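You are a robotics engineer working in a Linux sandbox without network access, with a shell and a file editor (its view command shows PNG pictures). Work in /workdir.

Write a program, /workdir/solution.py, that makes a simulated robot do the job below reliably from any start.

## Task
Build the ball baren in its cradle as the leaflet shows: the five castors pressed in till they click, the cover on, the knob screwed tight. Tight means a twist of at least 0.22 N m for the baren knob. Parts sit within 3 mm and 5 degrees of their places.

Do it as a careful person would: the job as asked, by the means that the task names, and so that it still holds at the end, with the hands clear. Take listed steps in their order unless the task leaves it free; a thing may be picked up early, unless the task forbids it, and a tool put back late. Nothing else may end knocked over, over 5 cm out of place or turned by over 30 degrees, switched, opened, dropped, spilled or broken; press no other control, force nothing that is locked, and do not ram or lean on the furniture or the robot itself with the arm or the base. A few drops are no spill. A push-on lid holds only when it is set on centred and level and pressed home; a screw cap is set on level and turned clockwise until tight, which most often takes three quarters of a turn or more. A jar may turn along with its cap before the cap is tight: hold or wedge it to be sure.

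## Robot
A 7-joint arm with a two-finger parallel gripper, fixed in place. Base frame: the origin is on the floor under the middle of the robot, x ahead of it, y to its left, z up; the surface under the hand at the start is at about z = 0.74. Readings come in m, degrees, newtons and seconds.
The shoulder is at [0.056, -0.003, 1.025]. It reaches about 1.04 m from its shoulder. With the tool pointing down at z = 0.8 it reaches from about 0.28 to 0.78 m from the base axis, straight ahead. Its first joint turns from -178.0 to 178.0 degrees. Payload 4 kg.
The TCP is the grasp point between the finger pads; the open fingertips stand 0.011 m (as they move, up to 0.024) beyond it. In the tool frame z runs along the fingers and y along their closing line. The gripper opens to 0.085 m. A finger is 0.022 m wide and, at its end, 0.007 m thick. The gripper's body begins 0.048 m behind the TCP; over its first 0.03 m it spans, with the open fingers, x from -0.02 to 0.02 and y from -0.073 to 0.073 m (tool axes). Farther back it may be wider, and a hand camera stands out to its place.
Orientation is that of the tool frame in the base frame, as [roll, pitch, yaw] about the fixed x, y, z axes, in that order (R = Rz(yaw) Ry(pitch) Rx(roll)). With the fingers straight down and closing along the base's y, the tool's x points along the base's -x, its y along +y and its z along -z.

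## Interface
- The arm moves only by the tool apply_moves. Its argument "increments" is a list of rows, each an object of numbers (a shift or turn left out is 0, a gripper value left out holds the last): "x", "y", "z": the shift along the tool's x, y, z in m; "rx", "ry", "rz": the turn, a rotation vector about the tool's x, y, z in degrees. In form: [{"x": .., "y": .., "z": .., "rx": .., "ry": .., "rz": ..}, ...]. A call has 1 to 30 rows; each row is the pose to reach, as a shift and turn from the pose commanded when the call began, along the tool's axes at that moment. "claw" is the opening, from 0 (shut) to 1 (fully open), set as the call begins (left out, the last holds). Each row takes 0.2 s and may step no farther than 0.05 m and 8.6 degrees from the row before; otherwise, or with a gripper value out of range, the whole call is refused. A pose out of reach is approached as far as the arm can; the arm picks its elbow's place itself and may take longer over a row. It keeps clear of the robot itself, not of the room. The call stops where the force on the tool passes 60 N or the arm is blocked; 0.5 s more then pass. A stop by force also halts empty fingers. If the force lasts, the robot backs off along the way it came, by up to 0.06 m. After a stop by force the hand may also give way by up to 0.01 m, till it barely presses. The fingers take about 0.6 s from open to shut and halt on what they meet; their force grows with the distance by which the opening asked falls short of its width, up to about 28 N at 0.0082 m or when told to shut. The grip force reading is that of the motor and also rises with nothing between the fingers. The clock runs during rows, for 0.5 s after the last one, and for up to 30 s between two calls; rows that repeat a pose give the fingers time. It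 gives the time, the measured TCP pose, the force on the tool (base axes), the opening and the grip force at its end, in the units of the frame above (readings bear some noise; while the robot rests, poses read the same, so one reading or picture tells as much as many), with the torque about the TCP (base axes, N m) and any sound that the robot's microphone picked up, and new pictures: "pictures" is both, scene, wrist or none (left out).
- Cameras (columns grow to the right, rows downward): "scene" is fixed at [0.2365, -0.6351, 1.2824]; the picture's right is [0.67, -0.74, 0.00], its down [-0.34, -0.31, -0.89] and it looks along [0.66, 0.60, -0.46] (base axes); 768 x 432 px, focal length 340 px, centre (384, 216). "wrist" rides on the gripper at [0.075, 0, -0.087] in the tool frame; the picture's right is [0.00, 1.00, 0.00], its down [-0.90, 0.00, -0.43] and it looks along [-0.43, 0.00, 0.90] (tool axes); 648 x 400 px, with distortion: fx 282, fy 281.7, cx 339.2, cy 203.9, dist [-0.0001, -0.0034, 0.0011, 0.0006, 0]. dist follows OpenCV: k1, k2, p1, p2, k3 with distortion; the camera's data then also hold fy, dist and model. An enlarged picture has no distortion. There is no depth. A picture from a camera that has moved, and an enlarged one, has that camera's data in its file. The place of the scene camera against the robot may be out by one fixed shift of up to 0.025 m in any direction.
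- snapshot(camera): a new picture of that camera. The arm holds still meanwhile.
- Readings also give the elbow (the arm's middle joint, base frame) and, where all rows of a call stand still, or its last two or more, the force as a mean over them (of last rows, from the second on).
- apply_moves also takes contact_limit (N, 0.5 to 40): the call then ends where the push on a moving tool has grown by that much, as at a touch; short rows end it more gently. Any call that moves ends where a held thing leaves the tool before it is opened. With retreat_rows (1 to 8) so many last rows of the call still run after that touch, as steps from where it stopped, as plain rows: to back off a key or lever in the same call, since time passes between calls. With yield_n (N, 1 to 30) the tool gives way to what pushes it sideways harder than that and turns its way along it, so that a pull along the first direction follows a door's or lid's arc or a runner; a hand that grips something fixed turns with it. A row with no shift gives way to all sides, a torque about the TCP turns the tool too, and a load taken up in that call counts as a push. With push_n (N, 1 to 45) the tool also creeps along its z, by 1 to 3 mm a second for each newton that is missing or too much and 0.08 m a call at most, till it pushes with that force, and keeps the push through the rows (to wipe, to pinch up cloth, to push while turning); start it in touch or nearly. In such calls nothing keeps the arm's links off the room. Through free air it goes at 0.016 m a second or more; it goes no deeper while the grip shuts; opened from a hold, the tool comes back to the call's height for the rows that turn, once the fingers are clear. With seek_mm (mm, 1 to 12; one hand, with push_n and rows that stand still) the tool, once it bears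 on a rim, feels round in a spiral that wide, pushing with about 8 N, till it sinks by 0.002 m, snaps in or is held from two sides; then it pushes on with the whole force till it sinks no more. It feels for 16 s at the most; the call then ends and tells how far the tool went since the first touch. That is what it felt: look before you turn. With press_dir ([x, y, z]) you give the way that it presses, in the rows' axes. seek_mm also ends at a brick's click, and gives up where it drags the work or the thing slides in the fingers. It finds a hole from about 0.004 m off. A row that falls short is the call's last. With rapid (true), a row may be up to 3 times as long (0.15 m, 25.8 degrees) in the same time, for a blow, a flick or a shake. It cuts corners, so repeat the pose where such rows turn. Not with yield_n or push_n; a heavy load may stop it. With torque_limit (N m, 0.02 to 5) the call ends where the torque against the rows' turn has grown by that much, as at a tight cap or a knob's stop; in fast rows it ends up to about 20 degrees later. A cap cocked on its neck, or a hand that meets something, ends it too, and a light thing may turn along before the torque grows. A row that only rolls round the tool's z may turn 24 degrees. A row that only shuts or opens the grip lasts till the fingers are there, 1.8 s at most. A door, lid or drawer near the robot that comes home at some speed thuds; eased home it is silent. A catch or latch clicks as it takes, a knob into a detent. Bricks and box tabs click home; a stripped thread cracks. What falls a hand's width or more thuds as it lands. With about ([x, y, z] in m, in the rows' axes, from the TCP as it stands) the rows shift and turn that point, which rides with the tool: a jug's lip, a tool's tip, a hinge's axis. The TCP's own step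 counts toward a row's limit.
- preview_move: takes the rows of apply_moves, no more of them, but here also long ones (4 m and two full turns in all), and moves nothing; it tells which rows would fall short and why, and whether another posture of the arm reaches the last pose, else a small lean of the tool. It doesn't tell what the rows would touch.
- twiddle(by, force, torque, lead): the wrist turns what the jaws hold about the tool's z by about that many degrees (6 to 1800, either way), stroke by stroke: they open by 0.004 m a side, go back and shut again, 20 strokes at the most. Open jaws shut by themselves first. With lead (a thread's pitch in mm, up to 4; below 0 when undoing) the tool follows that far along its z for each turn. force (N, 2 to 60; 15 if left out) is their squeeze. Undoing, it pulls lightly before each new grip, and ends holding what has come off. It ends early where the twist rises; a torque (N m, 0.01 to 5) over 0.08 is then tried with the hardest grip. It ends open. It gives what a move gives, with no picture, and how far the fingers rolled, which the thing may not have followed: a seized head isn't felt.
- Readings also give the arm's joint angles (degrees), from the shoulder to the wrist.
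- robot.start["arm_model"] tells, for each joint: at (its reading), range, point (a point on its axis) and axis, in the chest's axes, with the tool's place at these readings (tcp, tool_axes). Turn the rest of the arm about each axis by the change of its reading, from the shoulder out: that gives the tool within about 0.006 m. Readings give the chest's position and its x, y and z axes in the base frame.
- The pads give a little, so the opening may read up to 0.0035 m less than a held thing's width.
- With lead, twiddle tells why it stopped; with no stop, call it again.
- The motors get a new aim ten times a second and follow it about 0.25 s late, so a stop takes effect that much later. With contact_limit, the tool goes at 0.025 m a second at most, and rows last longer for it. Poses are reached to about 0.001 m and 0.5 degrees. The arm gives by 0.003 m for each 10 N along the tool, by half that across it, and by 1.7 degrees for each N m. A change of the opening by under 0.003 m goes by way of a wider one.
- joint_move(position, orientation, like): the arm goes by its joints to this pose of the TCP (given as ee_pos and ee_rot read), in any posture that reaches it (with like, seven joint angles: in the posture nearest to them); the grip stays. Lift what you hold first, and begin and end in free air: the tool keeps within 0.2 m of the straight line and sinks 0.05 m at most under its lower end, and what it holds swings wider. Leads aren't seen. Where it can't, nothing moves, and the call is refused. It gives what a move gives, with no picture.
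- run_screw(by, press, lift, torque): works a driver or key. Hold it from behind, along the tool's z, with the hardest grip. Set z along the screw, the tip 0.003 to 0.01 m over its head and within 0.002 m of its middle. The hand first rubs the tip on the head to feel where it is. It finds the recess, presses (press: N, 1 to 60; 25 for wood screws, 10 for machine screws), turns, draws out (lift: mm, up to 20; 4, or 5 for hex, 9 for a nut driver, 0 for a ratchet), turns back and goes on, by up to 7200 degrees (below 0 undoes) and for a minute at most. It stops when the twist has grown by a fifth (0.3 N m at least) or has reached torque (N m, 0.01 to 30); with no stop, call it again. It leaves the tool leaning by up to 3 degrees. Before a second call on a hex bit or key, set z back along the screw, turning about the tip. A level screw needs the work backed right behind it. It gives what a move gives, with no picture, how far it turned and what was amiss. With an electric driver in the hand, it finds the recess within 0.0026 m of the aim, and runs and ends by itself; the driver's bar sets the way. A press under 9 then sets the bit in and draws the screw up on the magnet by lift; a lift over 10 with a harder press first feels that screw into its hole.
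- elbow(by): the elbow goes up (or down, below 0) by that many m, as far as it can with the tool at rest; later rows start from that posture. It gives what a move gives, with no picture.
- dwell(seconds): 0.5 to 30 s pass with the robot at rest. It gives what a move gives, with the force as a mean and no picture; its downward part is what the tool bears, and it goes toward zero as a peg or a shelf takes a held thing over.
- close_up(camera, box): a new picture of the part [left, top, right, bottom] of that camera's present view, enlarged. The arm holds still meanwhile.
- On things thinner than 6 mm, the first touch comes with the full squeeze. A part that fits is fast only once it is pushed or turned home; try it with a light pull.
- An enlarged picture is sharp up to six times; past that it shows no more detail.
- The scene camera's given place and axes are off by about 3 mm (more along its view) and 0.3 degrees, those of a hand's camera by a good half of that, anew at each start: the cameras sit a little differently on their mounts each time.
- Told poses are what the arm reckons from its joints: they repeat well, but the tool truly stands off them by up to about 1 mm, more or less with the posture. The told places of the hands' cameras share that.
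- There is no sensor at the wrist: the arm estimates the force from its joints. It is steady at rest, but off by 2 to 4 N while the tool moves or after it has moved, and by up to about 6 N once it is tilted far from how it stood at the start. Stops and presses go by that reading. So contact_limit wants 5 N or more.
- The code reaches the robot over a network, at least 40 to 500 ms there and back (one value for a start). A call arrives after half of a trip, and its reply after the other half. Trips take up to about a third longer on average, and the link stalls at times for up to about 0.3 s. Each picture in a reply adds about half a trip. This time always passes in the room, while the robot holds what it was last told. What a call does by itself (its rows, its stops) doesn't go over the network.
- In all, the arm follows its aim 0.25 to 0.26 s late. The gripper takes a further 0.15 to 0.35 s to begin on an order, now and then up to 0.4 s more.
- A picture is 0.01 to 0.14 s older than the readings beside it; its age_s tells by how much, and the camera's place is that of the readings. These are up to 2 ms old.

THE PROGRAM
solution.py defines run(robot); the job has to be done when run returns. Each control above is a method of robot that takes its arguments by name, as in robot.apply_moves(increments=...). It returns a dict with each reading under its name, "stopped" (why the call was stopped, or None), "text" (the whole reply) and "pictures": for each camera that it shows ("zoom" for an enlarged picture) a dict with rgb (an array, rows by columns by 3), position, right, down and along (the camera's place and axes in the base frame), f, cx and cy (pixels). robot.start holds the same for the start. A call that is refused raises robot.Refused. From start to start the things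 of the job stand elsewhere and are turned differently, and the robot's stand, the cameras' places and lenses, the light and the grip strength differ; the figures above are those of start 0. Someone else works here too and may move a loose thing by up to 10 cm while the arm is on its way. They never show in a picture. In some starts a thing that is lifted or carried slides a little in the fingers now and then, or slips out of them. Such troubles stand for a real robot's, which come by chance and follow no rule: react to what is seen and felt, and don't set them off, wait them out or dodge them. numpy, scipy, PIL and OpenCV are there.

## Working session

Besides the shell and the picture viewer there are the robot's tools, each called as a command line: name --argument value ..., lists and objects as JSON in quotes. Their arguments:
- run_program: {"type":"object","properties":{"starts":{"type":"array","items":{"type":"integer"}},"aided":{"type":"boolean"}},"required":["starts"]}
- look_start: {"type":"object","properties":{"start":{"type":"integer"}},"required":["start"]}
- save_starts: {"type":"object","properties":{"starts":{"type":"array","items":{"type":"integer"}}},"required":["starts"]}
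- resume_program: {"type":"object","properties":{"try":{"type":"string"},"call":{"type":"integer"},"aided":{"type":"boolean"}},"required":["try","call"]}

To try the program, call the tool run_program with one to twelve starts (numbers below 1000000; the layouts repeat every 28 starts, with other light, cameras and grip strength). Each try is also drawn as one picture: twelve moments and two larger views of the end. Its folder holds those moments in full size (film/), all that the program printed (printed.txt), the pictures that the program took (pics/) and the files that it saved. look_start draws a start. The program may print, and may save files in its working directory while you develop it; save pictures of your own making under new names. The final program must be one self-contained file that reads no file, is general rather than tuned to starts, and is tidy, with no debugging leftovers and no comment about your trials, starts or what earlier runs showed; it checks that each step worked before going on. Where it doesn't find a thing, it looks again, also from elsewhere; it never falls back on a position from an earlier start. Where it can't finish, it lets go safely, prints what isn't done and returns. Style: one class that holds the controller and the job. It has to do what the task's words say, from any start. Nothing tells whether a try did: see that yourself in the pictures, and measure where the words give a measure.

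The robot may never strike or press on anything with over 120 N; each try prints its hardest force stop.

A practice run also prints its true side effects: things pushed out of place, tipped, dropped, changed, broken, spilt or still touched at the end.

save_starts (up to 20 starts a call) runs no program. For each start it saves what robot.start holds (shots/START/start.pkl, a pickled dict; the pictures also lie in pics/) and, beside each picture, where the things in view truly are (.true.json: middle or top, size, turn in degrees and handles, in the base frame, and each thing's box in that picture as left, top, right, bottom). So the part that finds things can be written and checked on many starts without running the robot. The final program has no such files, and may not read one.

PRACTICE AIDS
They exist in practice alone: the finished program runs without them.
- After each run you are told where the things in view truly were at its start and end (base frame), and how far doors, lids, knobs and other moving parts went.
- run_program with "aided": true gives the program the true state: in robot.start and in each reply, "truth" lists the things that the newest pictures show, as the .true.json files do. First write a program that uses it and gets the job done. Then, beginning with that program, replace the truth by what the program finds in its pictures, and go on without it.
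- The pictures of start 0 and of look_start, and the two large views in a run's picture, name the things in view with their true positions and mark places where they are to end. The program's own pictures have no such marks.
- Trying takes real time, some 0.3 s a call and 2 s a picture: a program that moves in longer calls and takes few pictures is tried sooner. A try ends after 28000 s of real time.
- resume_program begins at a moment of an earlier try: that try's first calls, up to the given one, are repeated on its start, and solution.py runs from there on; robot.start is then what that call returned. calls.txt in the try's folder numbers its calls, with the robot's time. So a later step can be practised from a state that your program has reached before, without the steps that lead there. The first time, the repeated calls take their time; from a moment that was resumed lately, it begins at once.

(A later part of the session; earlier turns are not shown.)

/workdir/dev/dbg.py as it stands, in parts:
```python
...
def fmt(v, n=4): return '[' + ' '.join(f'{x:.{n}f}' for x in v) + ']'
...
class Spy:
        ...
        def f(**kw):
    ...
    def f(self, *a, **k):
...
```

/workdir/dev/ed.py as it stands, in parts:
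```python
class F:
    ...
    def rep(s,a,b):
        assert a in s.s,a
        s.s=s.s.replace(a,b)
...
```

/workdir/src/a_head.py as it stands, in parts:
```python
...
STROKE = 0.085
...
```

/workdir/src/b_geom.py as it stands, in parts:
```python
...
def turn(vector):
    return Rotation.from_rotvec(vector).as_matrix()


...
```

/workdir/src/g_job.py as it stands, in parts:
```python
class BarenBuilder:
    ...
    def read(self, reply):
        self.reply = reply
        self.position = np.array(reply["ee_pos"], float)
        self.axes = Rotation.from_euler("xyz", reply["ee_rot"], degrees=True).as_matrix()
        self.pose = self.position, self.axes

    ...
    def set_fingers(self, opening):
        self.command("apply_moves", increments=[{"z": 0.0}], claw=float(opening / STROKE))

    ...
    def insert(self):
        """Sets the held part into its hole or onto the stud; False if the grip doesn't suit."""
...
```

```bash
cd /workdir && cat src/c_find.py src/d_parts.py src/e_map.py src/f_hand.py
```

```text
def top_view(view, centre, half, cell):
    """The picture laid onto the level plane through centre (rows along x), and its points."""
    steps = np.arange(-half, half + cell / 2, cell)
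    points = centre + steps[:, None, None] * [1, 0, 0] + steps[:, None] * [0, 1, 0]
    return sample(view, points), points


def hole_places(centre, phase):
    return centre + HOLE_CIRCLE * heading(phase + np.arange(5) * 2 * np.pi / 5)


def spot_sole(view, around, half, cell):
    """The best ring of five dark holes in a picture: (contrast, centre, phase)."""
    image, points = top_view(view, around, half, cell)
    a = np.linspace(0, 2 * np.pi, 8, endpoint=False)

    def shifted(values, offset):
        return np.roll(values, np.round(-offset[:2] / cell).astype(int), (0, 1))

    red = cv2.GaussianBlur(np.log(image[..., 0]), (0, 0), 0.001 / cell)
    contrast = np.min([shifted(red, 1.45 * HOLE_RADIUS * d) - shifted(red, 0.55 * HOLE_RADIUS * d)
                       for d in heading(a)], 0)
    contrast = cv2.GaussianBlur(np.maximum(np.nan_to_num(contrast), 0), (0, 0), 0.0015 / cell)
    best = (-1.0, None, None)
    for phase in np.radians(np.arange(0, 72, 3)):
        holes = [shifted(contrast, offset) for offset in hole_places(np.zeros(3), phase)]
        score = np.sort(holes, 0)[:3].mean(0)
        at = np.unravel_index(np.argmax(score), score.shape)
        if score[at] > best[0]:
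            best = (score[at], points[at], phase)
    return best


def fit_sole(pictures, centre, phase):
    """Fits the sole's holes and the camera's mount together: (centre, phase, mount, score)."""
    a = np.linspace(0, 2 * np.pi, 32, endpoint=False)
    tangents = np.tile(heading(a + np.pi / 2), (5, 1))

    def rims(at, angle):
        return (hole_places(at, angle)[:, None] + HOLE_RADIUS * heading(a)).reshape(-1, 3)

    sigma = 0.00025 * np.array([1000, 1000, 3, 1000, 2, 2, 3, 4, 4, 4, 7])
    state = np.zeros(11)
    spots = [spot_sole(make_view(p, state[4:]), centre, 0.07, 0.0007)[1:] for p in pictures]
    for span in (0.003, 0.002, 0.0015, 0.001):
        jacobian, distances, weights = [], [], []
        points = rims(centre + state[:3], phase + state[3])
        for picture, spot in zip(pictures, spots):
            view = make_view(picture, state[4:])
            start = points if state.any() else rims(*spot)
            across, distance, weight = seek_edges(view, start, tangents, span)
            ray, way = (points - view.position) @ view.axes, across @ view.axes
            jacobian.append(np.hstack([across, np.cross(points - centre, across)[:, 2:], -way,
                                       np.cross(way, ray), -way[:, 2:] * ray[:, 2:]]))
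            distances.append(distance + np.sum((start - points) * across, 1))
            weights.append(weight)
        jacobian, distances, weights = map(np.concatenate, (jacobian, distances, weights))
        step = robust_step(jacobian, distances, weights, span / 2 if state.any() else span,
                           state, sigma if state.any() else 6 * sigma)
        state += step
    score = np.mean(weights * np.exp(-((distances - jacobian @ step) / 0.0007) ** 2))
    return centre + state[:3], phase + state[3], state[4:], score




def hues(colours, table_colour):
    """Red and blue against green, and the brightness, as log ratios to those of the table."""
    ratios = np.log((colours - 0.9 * BLACK) / (table_colour - 0.9 * BLACK))
    return ratios[..., ::2] - ratios[..., 1:2], ratios[..., 1]


def tinted_spots(view, kind, table_colour):
    """Points at a part's height where a patch of its size and hue stands out."""
    rows, columns = view.image.shape[:2]

    def under(pixels):
        rays = np.column_stack([(pixels - view.centre) / view.f, np.ones(len(pixels))])
        return at_height(view, view.position + rays @ view.axes.T, TABLE_Z + rest_height(kind, UP))

    depth = (under(np.array([[columns / 2, rows / 2]]))[0] - view.position) @ view.axes[:, 2]
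    shrink = 6 * depth / (kind.size * view.f)
    small = cv2.resize(view.image, None, fx=shrink, fy=shrink, interpolation=cv2.INTER_AREA)
    hue, brightness = hues(small, table_colour)
    likeness = np.clip(2 - 2 * np.linalg.norm(hue - kind.hue, axis=2) / kind.spread, 0, 1)
    likeness = cv2.GaussianBlur(likeness * (brightness > -1.3), (0, 0), 2.5)
    ring = [ndimage.shift(likeness, 12 * d[:2], order=0, mode="mirror")
            for d in heading(np.arange(12) * np.pi / 6)]
    contrast = likeness - np.sort(ring, 0)[-4]
    v, u = np.nonzero((contrast == ndimage.maximum_filter(contrast, 9)) & (contrast > 0.4))
    return under((np.column_stack([u, v]) + 0.5) / shrink - 0.5)


def tilted_axes(tilts, count):
    """Directions at those angles from the vertical, each towards `count` sides."""
    for tilt in np.radians(tilts):
        yaws = np.arange(count if np.sin(tilt) > 0.1 else 1) * 2 * np.pi / count
        yield from np.cos(tilt) * UP + np.sin(tilt) * heading(yaws)


def sharp_edges(view, middle, axes, cell, half):
    """For twelve directions, how crisp an edge each cell of a patch facing the camera holds."""
    pixel = np.linalg.norm(middle - view.position) / view.f
    fine = int(np.clip(np.ceil(cell / pixel), 1, 5))
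    steps = ((np.arange((2 * half + 1) * fine) + 0.5) / fine - half - 0.5)[:, None] * cell
    image = np.log(sample(view, middle + steps[:, None] * axes[:, 1] + steps * axes[:, 0]))
    blur = max(1, pixel * fine / cell)
    down, right = np.nan_to_num(np.gradient(image * blur, axis=(0, 1))).astype(np.float32)
    soft_down, soft_right = (cv2.GaussianBlur(g, (0, 0), 3 * blur) for g in (down, right))
    slopes = np.array([np.linalg.norm(right * c + down * s, axis=2)
                       - np.linalg.norm(soft_right * c + soft_down * s, axis=2)
                       for c, s, _ in heading(np.arange(12) * np.pi / 12).tolist()]).clip(0) ** 2
    edges = slopes / (slopes + 8 * np.roll(slopes, 6, 0) + 0.012 ** 2)
    edges = edges.reshape(12, -1, fine, 2 * half + 1, fine).mean((2, 4))
    return ndimage.gaussian_filter(edges, (0, 0.5, 0.5)) - ndimage.uniform_filter(edges, (1, 7, 7))


def match_part(view, kind, spot, floor, tilts, sigma):
    """The best fit of a part that rests at about that floor height, on the sight line to spot."""
    cell, reach, half = kind.size / 14, 14, 44
    middle = at_height(view, spot, floor + rest_height(kind, UP) / 1.5)
    axes = frame_about(unit(middle - view.position), view.axes[:, 0])
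    patch = SimpleNamespace(position=view.position, axes=axes, centre=half,
                            f=np.linalg.norm(middle - view.position) / cell)
    windows = np.lib.stride_tricks.sliding_window_view(
        sharp_edges(view, middle, axes, cell, half), (2 * reach + 1,) * 2, (1, 2))
    guesses = []
    for axis in tilted_axes(tilts, 24):
        z = floor + rest_height(kind, axis)
        centre = at_height(view, middle - axis * waist(kind), z)
        points, tangents = outline(kind, centre, axis, view.position)
        u, v = np.clip(np.round(project(patch, points)).astype(int) - reach, 0, 2 * (half - reach)).T
        way = np.round(np.arctan2(tangents @ axes[:, 0], -tangents @ axes[:, 1]) * 12 / np.pi)
        votes = np.sum(windows[way.astype(int) % 12, v, u], 0) / np.sqrt(len(points))
        row, column = np.unravel_index(np.argmax(votes), votes.shape)
        shift = axes[:, :2] @ [column - reach, row - reach] * cell
        guesses.append((votes.max(), at_height(view, centre + shift, z), axis))
    guesses.sort(key=lambda guess: -guess[0])
    return best_fit(fit_part([view], kind, centre, axis, sigma) for _, centre, axis in guesses[:4])


def disc(radius):
    return cv2.getStructuringElement(cv2.MORPH_ELLIPSE, (2 * round(radius / MAP_CELL) + 1,) * 2)


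def map_table(views, centre, table_colour):
    """A plan of the table round centre: the cells that something stands on, and the wooden ones."""
    centre = np.append(centre[:2], TABLE_Z)
    points = top_view(views[0], centre, MAP_HALF, MAP_CELL)[1]
    layers = np.array([
        hues(cv2.GaussianBlur(top_view(view, centre + z * UP, MAP_HALF, MAP_CELL)[0], (3, 3), 0),
             table_colour)[0] for view in views for z in (0, 0.014)])
    count = np.sum(np.isfinite(layers), 0)
    hue, seen = np.nansum(layers, 0) / np.maximum(count, 1), count[..., 0] > 0

    def joined(like_table, seed, share=0.0):
        solid = cv2.morphologyEx(like_table.astype(np.uint8), cv2.MORPH_OPEN, disc(0.006))
        labels = ndimage.label(solid)[0]
        shares = np.bincount(labels.ravel(), seed.ravel()) / np.bincount(labels.ravel())
        return (labels > 0) & (shares[labels] > share)

    # The table's hue drifts with the light, so it is followed outward from the cradle.
    around = np.abs(np.linalg.norm(points - centre, axis=2) - CRADLE_RADIUS - 0.025) < 0.015
    bare = joined(around & seen & (np.linalg.norm(hue, axis=2) < 0.05), around)
    for _ in range(16):
        share = cv2.GaussianBlur(bare.astype(float), (0, 0), 0.025 / MAP_CELL)[..., None]
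        local = cv2.GaussianBlur(hue * bare[..., None], (0, 0), 0.025 / MAP_CELL) / (share + 1e-4)
        alike = np.linalg.norm(hue - local, axis=2) < 0.045
        bare = joined(seen & alike & (share[..., 0] > 0.05), bare)
    bare = np.any([joined(np.linalg.norm(layer - local, axis=2) < 0.06, bare, 0.4)
                   for layer in layers], 0)

    inner = ndimage.binary_erosion(seen, disc(0.01))
    nearest_seen = tuple(ndimage.distance_transform_edt(~inner, return_indices=True)[1])
    taken = ~bare[nearest_seen]
    wooden = (hue[..., 0] - local[..., 0] > 0.05) & (np.linalg.norm(hue, axis=2) < 0.4)
    return SimpleNamespace(points=points, taken=taken, wooden=wooden[nearest_seen])


def map_value(table, values, points):
    cells = (points[..., :2] - table.points[0, 0, :2]) / MAP_CELL
    flat = ndimage.map_coordinates(values, cells.reshape(-1, 2).T, float, 1, "nearest")
    return flat.reshape(points.shape[:-1])


def clear_from_map(table, centre, radius):
    """Takes a known thing off the plan, and renews the distances to the low and the tall rest."""
    table.taken &= np.linalg.norm((table.points - centre)[..., :2], axis=2) > radius
    labels = ndimage.label(ndimage.binary_opening(table.taken, disc(0.008)))[0]
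    cells, wooden = (np.bincount(labels.ravel(), w) for w in (None, table.wooden.ravel()))
    area = cells * MAP_CELL ** 2
    low = ((wooden > cells / 2) & (area > 0.005) & (area < 0.04))[labels]
    table.to_low, table.to_tall = (
        MAP_CELL * np.where(mask, 0.5 - ndimage.distance_transform_edt(mask),
                            ndimage.distance_transform_edt(~mask) - 0.5)
        for mask in ((labels > 0) & low, (labels > 0) & ~low))


def fingertip(opening):
    """How far the fingertips stand beyond the TCP."""
    link = 0.0572
    return 0.0245 - link + np.sqrt(link ** 2 - (opening / 2 - 0.005) ** 2)


def hand_points(opening):
    """Points that fill the fingers, the gripper, its camera and the wrist (tool frame)."""
    tip, pad = fingertip(opening), opening / 2
    half_boxes = [((-0.011, 0.011), (pad, pad + 0.007), (tip, tip), 0.008),
                  ((-0.011, 0.011), (pad, pad + 0.013), (tip - 0.035, tip - 0.005), 0.011),
                  ((-0.019, 0.019), (pad, pad + 0.031), (tip - 0.055, tip - 0.042), 0.016),
                  ((-0.02, 0.02), (0.01, 0.073), (-0.1, -0.048), 0.03),
                  ((-0.052, 0.038), (0.012, 0.036), (-0.118, -0.08), 0.05),
                  ((0.063, 0.098), (0.007, 0.021), (-0.113, -0.08), 0.02),
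                  ((-0.047, 0.075), (0.015, 0.045), (-0.19, -0.14), 0.065),
                  ((-0.045, 0.045), (0.045, 0.045), (-0.35, -0.24), 0.06)]
    half = np.array([point for *spans, step in half_boxes for point in itertools.product(
        *(np.linspace(a, b, 1 + int(np.ceil((b - a) / step - 1e-6))) for a, b in spans))])
    return np.vstack([half, half * [1, -1, 1]])


def part_points(part):
    radius, height = part.kind.profile.T[..., None, None]
    local = radius * heading(np.arange(16) * np.pi / 8) + height * UP
    return part.centre + local.reshape(-1, 3) @ frame_about(part.axis, UP).T


def part_gaps(part, points):
    """About how far points are from a part."""
    offsets = points - part.centre
    gaps = np.linalg.norm(offsets, axis=-1) - np.linalg.norm(part.kind.profile, axis=1).max()
    near = gaps < 0.03
    along = offsets[near] @ part.axis
    across = np.linalg.norm(offsets[near] - along[:, None] * part.axis, axis=1)
    gaps[near] = np.min([np.max([across - max(r0, r1), h0 - along, along - h1], 0)
                         for (r0, h0), (r1, h1) in zip(part.kind.profile, part.kind.profile[1:])
                         if h1 > h0], 0)
    return gaps


def make_grip(kind, slant, offset):
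    """A part as it lies between the pads (tool frame), its axis that many degrees off theirs."""
    return SimpleNamespace(kind=kind, centre=np.array([offset, 0, fingertip(kind.width) - BITE]),
                           axis=turn([0, np.radians(slant), 0]) @ -UP)


def poses_round(grip, centre, axis, floor):
    """Tool poses all round a part that is held like this and lies there.

    They are raised as far as the fingertips need to stay over the floor; by how much comes last.
    """
    spins = turn(np.radians(np.arange(0, 360, 10))[:, None] * UP)
    axes = frame_about(axis, np.cross(UP, axis)) @ spins @ frame_about(grip.axis, [0, 1, 0]).T
    positions = centre - axes @ grip.centre
    width = grip.kind.width
    lowest = (positions[:, 2] + axes[:, 2, 2] * fingertip(width)
              - np.abs(axes[:, 2, :2]) @ [0.011, width / 2 + 0.012])
    raised = np.maximum(floor + 0.0012 - lowest, 0)
    return positions + raised[:, None] * UP, axes, raised


def arm_posture(positions, axes):
    """Joint angles with the elbow up, and the wrist's distance, for poses seen from the shoulder."""
    wrist = positions - HAND * axes[:, :, 2]
    span = np.linalg.norm(wrist, axis=1)
    yaw = np.arctan2(wrist[:, 1], wrist[:, 0])
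    elbow = np.arccos(np.clip((span ** 2 - UPPER_ARM ** 2 - FOREARM ** 2)
                              / (2 * UPPER_ARM * FOREARM), -1, 1))
    pitch = np.arccos(wrist[:, 2] / span) - np.arctan2(FOREARM * np.sin(elbow),
                                                       UPPER_ARM + FOREARM * np.cos(elbow))
    forearm = Rotation.from_euler("ZY", np.column_stack([yaw, pitch + elbow]))
    m = forearm.inv().as_matrix() @ axes * [-1, -1, 1]
    roll = np.arctan(-m[:, 1, 2] / (m[:, 0, 2] + 1e-9))
    bend = np.arctan2(m[:, 0, 2] * np.cos(roll) - m[:, 1, 2] * np.sin(roll), m[:, 2, 2])
    twist = np.arctan2(m[:, 0, 1] - m[:, 1, 0], m[:, 0, 0] + m[:, 1, 1]) - roll
    return np.degrees([yaw, pitch, 0 * yaw, elbow, roll, bend, twist]).T, span


def arm_strain(positions, axes):
    """Grows towards HOPELESS as poses (seen from the shoulder) near the arm's limits."""
    def nearing(values, easy, limit):
        return HOPELESS * np.maximum((values - easy) / (limit - easy), 0) ** 3

    joints, span = arm_posture(positions, axes)
    roll, bend, twist = joints[:, 4:].T
    return (nearing(span, 0.68, 0.73) + nearing(span, 0.33, 0.26) + nearing(np.abs(bend), 95, 115)
            + nearing(np.maximum(np.abs(twist), np.abs(twist + roll)), 120, 170)
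            + 0.2 * ((twist + roll) / 100) ** 2 + 0.7 * np.clip((25 - bend) / 20, 0, 1))


def straight(start, end, step):
    """Poses from after start up to end, near enough to each other to be rows."""
    shift = end[0] - start[0]
    rotation = Rotation.from_matrix(end[1] @ start[1].T).as_rotvec()
    count = int(max(np.linalg.norm(shift) / step, np.degrees(np.linalg.norm(rotation)) / 7.5)) + 1
    return [(start[0] + shift * k / count, turn(rotation * k / count) @ start[1])
            for k in range(1, count + 1)]


def arc(shoulder, start, end):
    """Poses from start to end round the shoulder; the camera never passes the robot's side."""
    def polar(position, axes):
        x, y, z = position - shoulder
        local = turn(-np.arctan2(y, x) * UP) @ axes
        lean = swing(-UP, local[:, 2])
        side = turn(-lean) @ local[:, 0]
        return np.array([np.hypot(x, y), z, np.arctan2(y, x), np.arctan2(side[1], side[0]), *lean])

    first, last = polar(*start), polar(*end)
    count = max(np.linalg.norm(end[0] - start[0]) / 0.03, np.linalg.norm(last - first) / 0.12)
    return [(shoulder + radius * heading(azimuth) + z * UP,
             turn(azimuth * UP) @ turn(lean) @ pointing_down(twist))
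            for radius, z, azimuth, twist, *lean in np.linspace(first, last, int(count) + 2)]


def least(choices):
    return min([HOPELESS] + [choice[0] for choice in choices])
```

```bash
cd /workdir && sed -n 272,298p src/g_job.py; cat dev/dbg.py; cat dev/lg.sh; cat dev/ed.py; cat build.sh; cat runs/014_start0/printed.txt | head -40
```

```text
    def follow_up(self, views, kind):
        """Has a nearer look at the hints in overviews, best first, till no part is missing."""
        visited = []
        for hint in sorted((hint for view in views for hint in self.hints(view, kind)),
                           key=lambda hint: -hint.score):
            if hint.score < 0.3 or len(self.loose_ones(kind)) >= self.lacking(kind):
                return
            if all(np.linalg.norm((bulk(hint) - place)[:2]) > 1.2 * kind.size for place in visited):
                visited.append(bulk(hint))
                with contextlib.suppress(RuntimeError):
                    self.look_at(bulk(hint), TABLE_Z + 0.2)
                    self.examine(hint)

    def loose_ones(self, kind):
        return [part for part in self.loose if part.kind is kind]

    def lacking(self, kind):
        return kind.count - sum(part.kind is kind for part in self.fitted)

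    def remember(self, part):
        self.forget(*(other for other in self.loose_ones(part.kind) if coincide(part, other)))
        self.loose.append(part)
        clear_from_map(self.table, bulk(part), part.kind.size + 0.001)

    def forget(self, *parts):
        for part in parts:
            self.loose = [other for other in self.loose if other is not part]


# ---------------- development harness ----------------
import builtins, pickle, time, traceback, sys
LOG = open("log.txt", "w", buffering=1)
REC = []
def log(*a): builtins.print(*a, file=LOG)
def print(*a): log('##', *a); builtins.print(*a)
def fmt(v, n=4): return '[' + ' '.join(f'{x:.{n}f}' for x in v) + ']'
def show(p): return f"{p.kind.name} c{fmt(p.centre)} bulk{fmt(bulk(p))} a{fmt(p.axis,2)} s{getattr(p,'score',0):.2f}"
class Spy:
    def __init__(self, robot): self._r = robot; self.start = robot.start; self.Refused = robot.Refused; self.n = 0; self.truth = None; self.pic = None; self.npic = 0
    def __getattr__(self, name):
        def f(**kw):
            r = getattr(self._r, name)(**kw); self.n += 1
            a = {k: (len(v) if k == 'increments' else round(v, 2) if isinstance(v, float) else '..' if isinstance(v, list) else v) for k, v in kw.items()}
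            a = ' '.join(f'{k[:5]}={v}' for k, v in a.items())
            if name == 'close_up':
                self.truth = [t for t in r.get('truth') or [] if t['name'] in ('ball castor', 'baren knob', 'baren cover')]; self.pic = r['pictures']['zoom']; self.npic += 1
                log(f'  {self.n} pic {self.npic}')
            elif name == 'preview_move':
                if 'short' in r['text']: log(f'  {self.n} PREVIEW', r['text'][:200])
            else:
                std = ('time','ee_','ft_','moment','opening','grasp_','joint','elbow','chest','mean','truth')
                x = ' | '.join(l[:90] for l in r['text'].split('\n') if not l.startswith(std))
                log(f"  {self.n} {name[:7]} {a} t{r['time']} p{fmt(r['ee_pos'])} F{fmt(r['ft_force'],0)} Mz{r['moment'][2]} o{r['opening']} j{fmt(r['joint angles'],0)} {x}")
            return r
        return f
def trace(name):
    orig = getattr(BarenBuilder, name)
    def f(self, *a, **k):
        t0 = time.process_time()
        before = SimpleNamespace(**vars(self.held)) if self.held else None
        log('>', name, *[x.name if hasattr(x, 'name') else show(x) if hasattr(x, 'kind') else '' for x in a], 'call', self.robot.n)
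        try:
            r = orig(self, *a, **k)
        finally:
            if name in ('examine', 'examine_held'):
                part = a[0] if a else before
                c = bulk(part) if a else self.position + self.axes @ bulk(part)
                T = sorted((t for t in self.robot.truth if part.kind.name in t['name']), key=lambda t: np.linalg.norm(t['centre'] - c))[:1]
                REC.append(dict(name=name, pic=self.robot.pic, truth=T, pose=self.pose, mount=self.mount, kind=part.kind.name, centre=part.centre, axis=part.axis, sole=self.sole, holes=self.holes, call=self.robot.n))
                for t in T: log('   truth', t['centre'], t['tilt'], 'tool', fmt((t['centre'] - self.position) @ self.axes))
        if name == 'examine': log('   ->', show(r))
        if name == 'examine_held': log('   was', show(before), '\n   now', show(self.held), 'tilt', round(angle_between(self.axes @ self.held.axis, UP), 1))
        if name in ('survey', 'search'):
            if name == 'survey': log('   sole', fmt(self.sole), fmt(self.mount * 1000, 1))
            if name == 'survey' or time.process_time() - t0 > 0.05:
                for p in self.loose: log('   ', show(p))
        if name == 'press': log('   excess', round(1000 * (self.position[2] - fingertip(0) - a[0][2]), 1))
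        return r
    setattr(BarenBuilder, name, f)
for n in 'survey search examine examine_held pick insert set_down press screw_tight unwind'.split(): trace(n)
_chart = BarenBuilder.chart
def chart(self, o):
    self._overviews = o
    return _chart(self, o)
BarenBuilder.chart = chart
def run(robot):
    b = BarenBuilder(Spy(robot))
    try:
        b.build()
        b.picture(b.sole, 0.08)
    except Exception:
        log(traceback.format_exc()); raise
    finally:
        pickle.dump(dict(rec=REC, overviews=getattr(b, '_overviews', None), sole=b.sole, holes=b.holes, mount=b.mount, start={k: v for k, v in robot.start.items()}), open('rec.pkl', 'wb'))
#!/bin/bash
# lg.sh run from to : compact log between call numbers
awk -v a=${2:-0} -v b=${3:-99999} '/^  [0-9]+ /{n=$1} n>=a && n<=b' /workdir/runs/$1/log.txt | grep -v "^> search" | grep -vE "^  [0-9]+ pic|^    (castor|knob|cover)" | sed -e 's/bulk\[[^]]*\] //' -e 's/stopped in row \([0-9]*\): the force[^|]*/STOP\1 /' -e 's/apply_m incre=//' -e 's/joints allow[^|]*//' -e 's/out of reach, approached as far as the arm can/REACH/' -e 's/; the commanded[^|]*//' | cut -c1-${W:-170}
class F:
    def __init__(s,p): s.p='/workdir/src/'+p+'.py'; s.s=open(s.p).read()
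    def __enter__(s): return s
    def __exit__(s,t,*a):
        if t is None: open(s.p,'w').write(s.s)
    def rep(s,a,b):
        assert a in s.s,a
        s.s=s.s.replace(a,b)
    def between(s,a,b,new):
        i=s.s.index(a); j=s.s.index(b,i) if b else len(s.s); s.s=s.s[:i]+new+s.s[j:]
#!/bin/bash
cd /workdir
cat src/*.py | python3 -c "
import sys,re
sys.stdout.write(re.sub(r'\n{4,}','\n\n\n',sys.stdin.read()))" > final.py
if [ "$1" = final ]; then cp final.py solution.py; else cat final.py dev/dbg.py $1 > solution.py; fi
python3 -c "import ast;ast.parse(open('solution.py').read())"; wc -l final.py
Trying again: the castor slipped out of the fingers.
Trying again: the castor slipped out of the fingers.
Trying again: the knob slipped out of the fingers.
Trying again: the knob needs another grip.
Traceback (most recent call last):
  File "solution.py", line 1218, in run
    b.build()
    ~~~~~~~^^
  File "solution.py", line 1130, in build
    self.free_hand()
    ~~~~~~~~~~~~~~^^
  File "solution.py", line 1124, in free_hand
    self.set_down()
    ~~~~~~~~~~~~~^^
  File "solution.py", line 1192, in f
    r = orig(self, *a, **k)
  File "solution.py", line 1006, in set_down
    for axis in tilted_axes(np.minimum(kind.rests, TOPPLING), 12):
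                                                   ^^^^^^^^
NameError: name 'TOPPLING' is not defined
```

```bash
cd /workdir; grep -n "left the tool" runs/014_start0/log.txt | cut -c1-260; dev/lg.sh 014_start0 305 360
```

```text
106:  98 apply_m incre=3 t113.8 p[0.4576 -0.0974 0.8234] F[-1 -1 -1] Mz0.08 o0.0 j[-4 32 13 112 -12 38 9] stopped in row 2: the held thing left the tool; the commanded pose is now the measured one
263:  213 apply_m incre=8 t275.3 p[0.4188 -0.0819 0.8231] F[-1 -1 -1] Mz0.14 o0.0 j[-8 28 7 119 -6 33 8] stopped in row 3: the held thing left the tool; the commanded pose is now the measured one
416:  327 apply_m incre=3 t428.9 p[0.5153 -0.2077 0.8135] F[1 -0 1] Mz0.11 o0.0 j[-7 42 29 96 -27 47 21] stopped in row 3: the held thing left the tool; the commanded pose is now the measured one
418:  328 apply_m incre=3 t429.6 p[0.5154 -0.2077 0.8139] F[1 -1 1] Mz0.14 o0.0 j[-7 42 29 96 -27 46 21] stopped in row 1: the held thing left the tool; the commanded pose is now the measured one
  305 4 t400.7 p[0.5617 -0.0943 0.8297] F[0 -0 1] Mz0.24 o0.0 j[4 42 25 91 -21 52 17] 
  306 1 t401.5 p[0.5615 -0.0943 0.8284] F[1 -0 1] Mz0.19 o0.0 j[4 42 25 91 -21 52 17] 
  307 1 t402.2 p[0.5605 -0.0950 0.8295] F[0 -0 -1] Mz0.13 o0.0 j[4 42 24 92 -21 51 17] 
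  308 1 t403.0 p[0.5611 -0.0935 0.8289] F[0 -1 1] Mz0.17 o0.0 j[4 42 24 91 -21 51 17] 
  309 1 t403.7 p[0.5608 -0.0952 0.8302] F[1 0 1] Mz0.24 o0.0 j[4 42 24 91 -21 52 17] 
  310 19 conta=6 t407.9 p[0.5616 -0.0945 0.8074] F[-0 -0 3] Mz0.07 o0.0 j[3 44 23 92 -22 48 18] STOP18 
  311 14 conta=5 t409.1 p[0.5617 -0.0945 0.8074] F[-0 -1 2] Mz0.0 o0.0 j[3 44 23 92 -22 48 18] STOP3 
   excess -0.0
  312 2 t410.1 p[0.5612 -0.0944 0.8374] F[-1 0 -0] Mz0.14 o0.0 j[4 41 24 91 -20 52 17] 
> pick knob call 312
  313 1 claw=1.0 t412.1 p[0.5612 -0.0946 0.8369] F[-1 0 0] Mz0.12 o0.0852 j[4 41 24 91 -20 52 17] 
  315 7 t414.1 p[0.5148 -0.2071 0.8424] F[-0 -0 -0] Mz0.12 o0.0852 j[-5 39 29 96 -21 49 15] 
> examine knob c[0.5154 -0.2081 0.7540] a[-0.02 0.05 1.00] s0.89 call 315
  318 5 t416.1 p[0.4358 -0.1732 0.8622] F[0 -1 0] Mz0.14 o0.0852 j[-9 20 20 129 -33 14 34] 
   truth [0.515, -0.207, 0.756] 0 tool [0.0448 -0.0017 0.1292]
   -> knob c[0.5153 -0.2079 0.7559] a[-0.03 0.01 1.00] s0.80
  320 1 claw=0.64 t417.6 p[0.4361 -0.1732 0.8621] F[0 -0 1] Mz0.09 o0.0544 j[-9 20 20 129 -33 14 34] 
  321 5 t419.2 p[0.5137 -0.2075 0.8130] F[-1 0 0] Mz0.11 o0.0544 j[-6 42 30 96 -28 47 21] 
  322 1 t419.9 p[0.5165 -0.2084 0.8146] F[-0 -1 0] Mz-0.09 o0.0544 j[-6 42 30 96 -28 47 21] 
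  323 1 t420.7 p[0.5137 -0.2070 0.8129] F[0 -0 0] Mz0.1 o0.0544 j[-6 42 30 96 -28 47 22] 
  324 1 t421.6 p[0.5153 -0.2092 0.8126] F[-0 -1 -1] Mz0.21 o0.0544 j[-6 42 30 96 -28 47 22] 
  325 14 conta=8 t424.9 p[0.5154 -0.2081 0.7743] F[0 -1 2] Mz0.2 o0.0544 j[-8 46 27 98 -30 42 23] 
  326 1 claw=0.0 t426.6 p[0.5153 -0.2081 0.7742] F[0 -0 1] Mz0.23 o0.046 j[-8 46 27 98 -30 42 23] 
  327 3 t428.9 p[0.5153 -0.2077 0.8135] F[1 -0 1] Mz0.11 o0.0 j[-7 42 29 96 -27 47 21] stopped in row 3: the held thing left the tool
## Trying again: the knob slipped out of the fingers.
  328 3 t429.6 p[0.5154 -0.2077 0.8139] F[1 -1 1] Mz0.14 o0.0 j[-7 42 29 96 -27 46 21] stopped in row 1: the held thing left the tool
  329 1 claw=1.0 t431.2 p[0.5152 -0.2077 0.8138] F[-0 -0 -0] Mz0.1 o0.0852 j[-7 42 29 96 -27 46 21] 
  331 11 t434.0 p[0.4737 -0.1892 1.0500] F[1 -1 -0] Mz0.17 o0.0852 j[2 18 37 87 -12 74 12] 
  333 elbow by=0.2 t436.1 p[0.4737 -0.1895 1.0500] F[-0 -1 -0] Mz0.09 o0.0852 j[-20 17 7 86 -2 72 2] REACH: row 1
  335 5 t438.4 p[0.5046 -0.2445 1.0512] F[-0 1 -0] Mz0.07 o0.0852 j[-23 20 9 82 -4 69 4] 
  338 7 t440.5 p[0.4059 -0.1587 1.0491] F[1 -1 0] Mz0.26 o0.0852 j[-19 10 7 95 -1 75 2] 
  341 11 t443.5 p[0.3505 0.0520 0.9405] F[-0 -1 2] Mz0.11 o0.0852 j[1 7 -10 121 2 52 -2] 
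> examine knob c[0.3882 0.0599 0.7630] a[0.87 0.50 0.00] s0.48 call 341
   truth [0.386, 0.061, 0.763] 90 tool [0.0372 -0.0026 0.1774]
   -> knob c[0.3871 0.0607 0.7630] a[0.86 0.51 -0.00] s0.72
> pick knob call 342
  343 1 claw=1.0 t445.0 p[0.3505 0.0519 0.9405] F[0 -1 1] Mz0.14 o0.0852 j[1 7 -10 121 2 52 -1] 
  345 6 t446.8 p[0.3905 0.0593 0.8500] F[0 0 1] Mz0.26 o0.0852 j[-4 29 -12 113 -0 50 24] 
> examine knob c[0.3871 0.0607 0.7630] a[0.86 0.51 -0.00] s0.72 call 345
   truth [0.386, 0.061, 0.763] 90 tool [0.0088 0.0117 0.0859]
   -> knob c[0.3872 0.0603 0.7630] a[0.85 0.53 -0.00] s0.76
  347 1 claw=0.64 t448.6 p[0.3906 0.0594 0.8505] F[1 -1 1] Mz0.15 o0.0544 j[-4 29 -12 113 -0 50 24] 
  348 2 t449.6 p[0.3904 0.0591 0.8200] F[-0 -1 2] Mz0.08 o0.0544 j[-4 32 -12 114 1 45 25] 
  349 1 t450.4 p[0.3911 0.0583 0.8200] F[0 1 1] Mz0.17 o0.0544 j[-4 32 -12 115 1 44 25] 
  350 1 t451.1 p[0.3914 0.0598 0.8202] F[2 -1 1] Mz-0.01 o0.0544 j[-4 32 -12 114 1 45 25] 
  351 1 t451.9 p[0.3913 0.0580 0.8202] F[2 1 1] Mz0.17 o0.0544 j[-4 32 -12 114 1 45 25] 
  352 14 conta=8 t455.2 p[0.3907 0.0583 0.7801] F[1 -1 1] Mz0.11 o0.0544 j[-3 38 -11 116 2 39 25] 
  353 1 claw=0.0 t456.9 p[0.3903 0.0583 0.7799] F[-1 -2 1] Mz-0.03 o0.0456 j[-3 37 -11 116 2 38 24] 
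  354 3 t458.0 p[0.3902 0.0579 0.8201] F[-0 1 -1] Mz0.06 o0.0456 j[-4 32 -12 114 1 45 24] 
> insert call 354
## Trying again: the knob needs another grip.
  355 3 t459.2 p[0.3903 0.0580 0.8605] F[1 0 -1] Mz0.11 o0.0456 j[-4 28 -12 112 0 52 25] 
> set_down call 355
Traceback (most recent call last):
  File "solution.py", line 1218, in run
    b.build()
    ~~~~~~~^^
  File "solution.py", line 1130, in build
    self.free_hand()
    ~~~~~~~~~~~~~~^^
  File "solution.py", line 1124, in free_hand
    self.set_down()
    ~~~~~~~~~~~~~^^
  File "solution.py", line 1192, in f
    r = orig(self, *a, **k)
  File "solution.py", line 1006, in set_down
    for axis in tilted_axes(np.minimum(kind.rests, TOPPLING), 12):
                                                   ^^^^^^^^
NameError: name 'TOPPLING' is not defined
```

```bash
cd /workdir && ls runs/014_start0; sed -n 321,326p runs/014_start0/calls.txt | cut -c1-400
```

```text
calls.txt
film
film.png
log.txt
pics
printed.txt
rec.pkl
solution.py
321 419.2 s apply_moves
322 419.9 s apply_moves
323 420.7 s apply_moves
324 421.6 s apply_moves
325 424.9 s apply_moves
326 426.6 s apply_moves
```

```bash
cd /workdir && cat > /tmp/e1.py <<'EOF'
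import sys; sys.path.insert(0,'dev')
from ed import F
with F('a_head') as f:
    f.rep("HOPELESS = 10", "TOPPLING = 118  # set down so many degrees from upright, a part falls onto its side\nHOPELESS = 10")
with F('g_job') as f:
    f.rep("""        for _ in range(4):
            if np.abs(self.position - position).max() < 3e-4 and np.abs(self.axes - axes).max() < 0.007:
                return
""", """        for _ in range(3):
            if (np.all(np.abs(self.position - position) < (6e-4, 6e-4, 0.002))
                    and np.all(np.abs(self.axes - axes) < 0.012)):
                return
""")
    f.rep("""            self.last_seen[name] = self.position
""", """            self.last_seen[name] = self.position
            self.set_fingers(STROKE)
""")
    f.rep("if abs(part.centre[2] - z) < 0.005 and", "if abs(part.centre[2] - z) < 0.003 + kind.size / 6 and")
EOF
python3 /tmp/e1.py
python3 - <<'EOF'
s=open('/workdir/dev/dbg.py').read()
s=s.replace("self.npic = 0\n","self.npic = 0; self.cmd = self.pose_of(robot.start)\n    def pose_of(self, r): return np.array(r['ee_pos'], float), Rotation.from_euler('xyz', r['ee_rot'], degrees=True).as_matrix()\n")
s=s.replace("""                std = (""","""                m = self.pose_of(r)
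                if name == 'apply_moves' and 'commanded pose is now' not in r['text']:
                    w = kw['increments'][-1]; v = np.array([w.get(k, 0.) for k in 'x y z rx ry rz'.split()])
                    self.cmd = self.cmd[0] + self.cmd[1] @ v[:3], self.cmd[1] @ turn(np.radians(v[3:]))
                elif name not in ('elbow', 'dwell', 'snapshot') or 'commanded pose is now' in r['text']: self.cmd = m
                a += ' e' + fmt(1000 * (m[0] - self.cmd[0]), 1) + fmt(Rotation.from_matrix(m[1] @ self.cmd[1].T).as_rotvec(degrees=True), 1)
                std = (""")
open('/workdir/dev/dbg.py','w').write(s)
EOF
./build.sh
```

```text
1159 final.py
```

run_program --starts '[0,3,8,12,20,26]' --aided true

```text
start 0: the program ran to its end; ended at 610 s after 305 calls; force stops 0; side effects: none; picture: runs/015_start0/film.png
truly, at the start (base frame, m): baren cover middle [0.617, -0.32, 0.751], turned 99.0 degrees; ball castor middle [0.689, 0.045, 0.754], turned -115.0 degrees; ball castor middle [0.637, 0.197, 0.754], turned 177.0 degrees; ball castor middle [0.408, -0.079, 0.754], turned 120.0 degrees; ball castor middle [0.709, -0.101, 0.754], turned -26.0 degrees; ball castor middle [0.457, -0.096, 0.754], turned -134.0 degrees; baren knob middle [0.515, -0.207, 0.756], turned 154.0 degrees; orange t-shirt middle [0.425, -0.556, 0.772], its own corners (two of the hem, then the upper outer ends) [[0.457, -0.577, 0.741], [0.457, -0.558, 0.743], [0.409, -0.465, 0.741], [0.489, -0.617, 0.746]], the middle of its top edge [0.314, -0.59, 0.744], 21% lying open
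truly, at the end (base frame, m): baren cover middle [0.595, -0.101, 0.788], turned 118.0 degrees; baren knob middle [0.595, -0.1, 0.816], turned 157.0 degrees; baren sole middle [0.6, -0.1, 0.784], turned -91.0 degrees; baren leaflet middle [0.905, 0.016, 0.873], turned -105.0 degrees
Trying again: the knob took only 0.27 N m.
The baren is built and its knob is tight.

start 3: the program ran to its end; ended at 891 s after 399 calls; force stops 0; side effects: none; picture: runs/015_start3/film.png
truly, at the start (base frame, m): baren cover middle [0.445, -0.17, 0.751], turned -20.0 degrees; ball castor middle [0.463, 0.236, 0.754], turned -15.0 degrees; ball castor middle [0.716, 0.132, 0.754], turned -64.0 degrees; ball castor middle [0.595, 0.193, 0.751], turned 7.0 degrees; ball castor middle [0.712, -0.028, 0.754], turned -103.0 degrees; ball castor middle [0.659, 0.018, 0.752], turned -93.0 degrees; baren knob middle [0.461, -0.359, 0.756], turned 90.0 degrees; orange t-shirt middle [0.425, -0.556, 0.772], its own corners (two of the hem, then the upper outer ends) [[0.457, -0.577, 0.741], [0.457, -0.558, 0.743], [0.409, -0.465, 0.741], [0.489, -0.617, 0.746]], the middle of its top edge [0.314, -0.59, 0.744], 21% lying open
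truly, at the end (base frame, m): baren cover middle [0.595, -0.101, 0.788], turned 0.0 degrees; baren knob middle [0.595, -0.1, 0.816], turned 106.0 degrees; baren sole middle [0.6, -0.1, 0.784], turned -91.0 degrees; baren leaflet middle [0.858, -0.101, 0.873], turned -86.0 degrees
Trying again: the castor slipped out of the fingers.
Trying again: the castor slipped out of the fingers.
Trying again: the castor needs another grip.
Trying again: the castor slipped out of the fingers.
Trying again: the castor slipped out of the fingers.
Trying again: the castor needs another grip.
Trying again: the castor needs another grip.
The baren is built and its knob is tight.

start 8: the program ran to its end; ended at 709 s after 317 calls; force stops 0; side effects: none; picture: runs/015_start8/film.png
truly, at the start (base frame, m): baren cover middle [0.49, -0.3, 0.751], turned -151.0 degrees; ball castor middle [0.777, -0.092, 0.754], turned 146.0 degrees; ball castor middle [0.44, 0.202, 0.754], turned -73.0 degrees; ball castor middle [0.593, -0.052, 0.754], turned -80.0 degrees; ball castor middle [0.728, -0.057, 0.754], turned 83.0 degrees; ball castor middle [0.473, -0.005, 0.754], turned 172.0 degrees; baren knob middle [0.773, -0.18, 0.756], turned 106.0 degrees; baren sole middle [0.6, -0.15, 0.784], turned -90.0 degrees; orange t-shirt middle [0.425, -0.606, 0.772], its own corners (two of the hem, then the upper outer ends) [[0.457, -0.627, 0.741], [0.457, -0.608, 0.743], [0.409, -0.515, 0.741], [0.489, -0.667, 0.746]], the middle of its top edge [0.314, -0.64, 0.744], 21% lying open
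truly, at the end (base frame, m): baren cover middle [0.595, -0.149, 0.788], turned -139.0 degrees; baren knob middle [0.595, -0.15, 0.816], turned 23.0 degrees; baren sole middle [0.6, -0.15, 0.784], turned -91.0 degrees
Trying again: the knob lies otherwise than was thought.
Trying again: the knob needs another grip.
Trying again: the knob lies otherwise than was thought.
The baren is built and its knob is tight.

start 12: the program ran to its end; ended at 687 s after 354 calls; force stops 0; side effects: none; picture: runs/015_start12/film.png
truly, at the start (base frame, m): baren cover middle [0.711, 0.266, 0.751], turned -54.0 degrees; ball castor middle [0.509, 0.589, 0.754], turned -46.0 degrees; ball castor middle [0.276, 0.416, 0.754], turned 108.0 degrees; ball castor middle [0.432, 0.315, 0.754], turned -16.0 degrees; ball castor middle [0.528, 0.508, 0.752], turned 49.0 degrees; ball castor middle [0.231, 0.484, 0.754], turned -43.0 degrees; baren knob middle [0.526, 0.201, 0.756], turned -113.0 degrees; diamond pattern ring middle [0.244, 0.675, 0.748], turned -31.0 degrees; striped ring middle [0.184, 0.735, 0.748], turned -51.0 degrees; ribbed ring middle [0.301, 0.732, 0.748], turned -57.0 degrees; end disc middle [0.24, 0.792, 0.745], turned -45.0 degrees; roller arbor middle [0.149, 0.856, 0.847], turned -45.0 degrees
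truly, at the end (base frame, m): baren cover middle [0.711, 0.266, 0.751], turned -54.0 degrees; ball castor middle [0.545, 0.454, 0.764], turned -91.0 degrees; ball castor middle [0.596, 0.403, 0.764], turned 9.0 degrees; ball castor middle [0.525, 0.414, 0.764], turned 38.0 degrees; ball castor middle [0.528, 0.508, 0.752], turned 49.0 degrees; ball castor middle [0.589, 0.447, 0.764], turned -70.0 degrees; baren knob middle [0.526, 0.201, 0.756], turned -113.0 degrees; baren sole middle [0.566, 0.424, 0.784], turned -45.0 degrees
Trying again: the fingers didn't get the castor squarely.
Trying again: the castor needs another grip.
Trying again: the castor lies otherwise than was thought.
Trying again: the castor needs another grip.
Trying again: the castor lies otherwise than was thought.
Trying again: the castor isn't where it was.
Trying again: the castor needs another grip.
Trying again: the castor lies otherwise than was thought.
Trying again: there is no room for the hand.
Trying again: there is no room for the hand.
Trying again: the castor lies otherwise than was thought.
Trying again: the fingers met something on their way to the castor.
Trying again: there is no room for the hand.
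Trying again: there is no room for the hand.
Trying again: the castor lies otherwise than was thought.
Trying again: there is no room for the hand.
Trying again: there is no room for the hand.
Trying again: the castor lies otherwise than was thought.
Trying again: there is no room for the hand.
Trying again: there is no room for the hand.
Trying again: there is no room for the hand.
Not done, still to be fitted: 1 castor(s), 1 cover(s), 1 knob(s).

start 20: the program ran to its end; ended at 660 s after 276 calls; force stops 0; side effects: none; picture: runs/015_start20/film.png
truly, at the start (base frame, m): baren cover middle [0.383, 0.259, 0.751], turned 65.0 degrees; ball castor middle [0.467, 0.594, 0.754], turned 147.0 degrees; ball castor middle [0.225, 0.563, 0.752], turned 87.0 degrees; ball castor middle [0.401, 0.678, 0.754], turned -86.0 degrees; ball castor middle [0.262, 0.404, 0.754], turned -146.0 degrees; ball castor middle [0.552, 0.53, 0.754], turned 3.0 degrees; baren knob middle [0.655, 0.243, 0.756], turned -61.0 degrees; orange t-shirt middle [0.694, -0.022, 0.772], its own corners (two of the hem, then the upper outer ends) [[0.732, -0.015, 0.741], [0.718, -0.001, 0.743], [0.619, 0.031, 0.741], [0.783, -0.02, 0.746]], the middle of its top edge [0.639, -0.125, 0.744], 21% lying open
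truly, at the end (base frame, m): baren cover middle [0.491, 0.421, 0.788], turned 62.0 degrees; baren knob middle [0.491, 0.421, 0.816], turned -61.0 degrees; baren sole middle [0.495, 0.424, 0.784], turned -46.0 degrees
The baren is built and its knob is tight.

start 26: the program ran to its end; ended at 646 s after 286 calls; force stops 0; side effects: none; picture: runs/015_start26/film.png
truly, at the start (base frame, m): baren cover middle [0.68, 0.155, 0.751], turned -167.0 degrees; ball castor middle [0.504, 0.55, 0.754], turned 13.0 degrees; ball castor middle [0.298, 0.325, 0.754], turned -21.0 degrees; ball castor middle [0.483, 0.187, 0.754], turned -53.0 degrees; ball castor middle [0.531, 0.499, 0.754], turned 143.0 degrees; ball castor middle [0.543, 0.387, 0.754], turned 152.0 degrees; baren knob middle [0.648, -0.053, 0.756], turned -163.0 degrees
truly, at the end (base frame, m): baren cover middle [0.598, 0.315, 0.788], turned -158.0 degrees; baren knob middle [0.598, 0.315, 0.816], turned 108.0 degrees; baren sole middle [0.601, 0.318, 0.784], turned -46.0 degrees; baren leaflet middle [0.806, 0.563, 0.873], turned -51.0 degrees
The baren is built and its knob is tight.
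```

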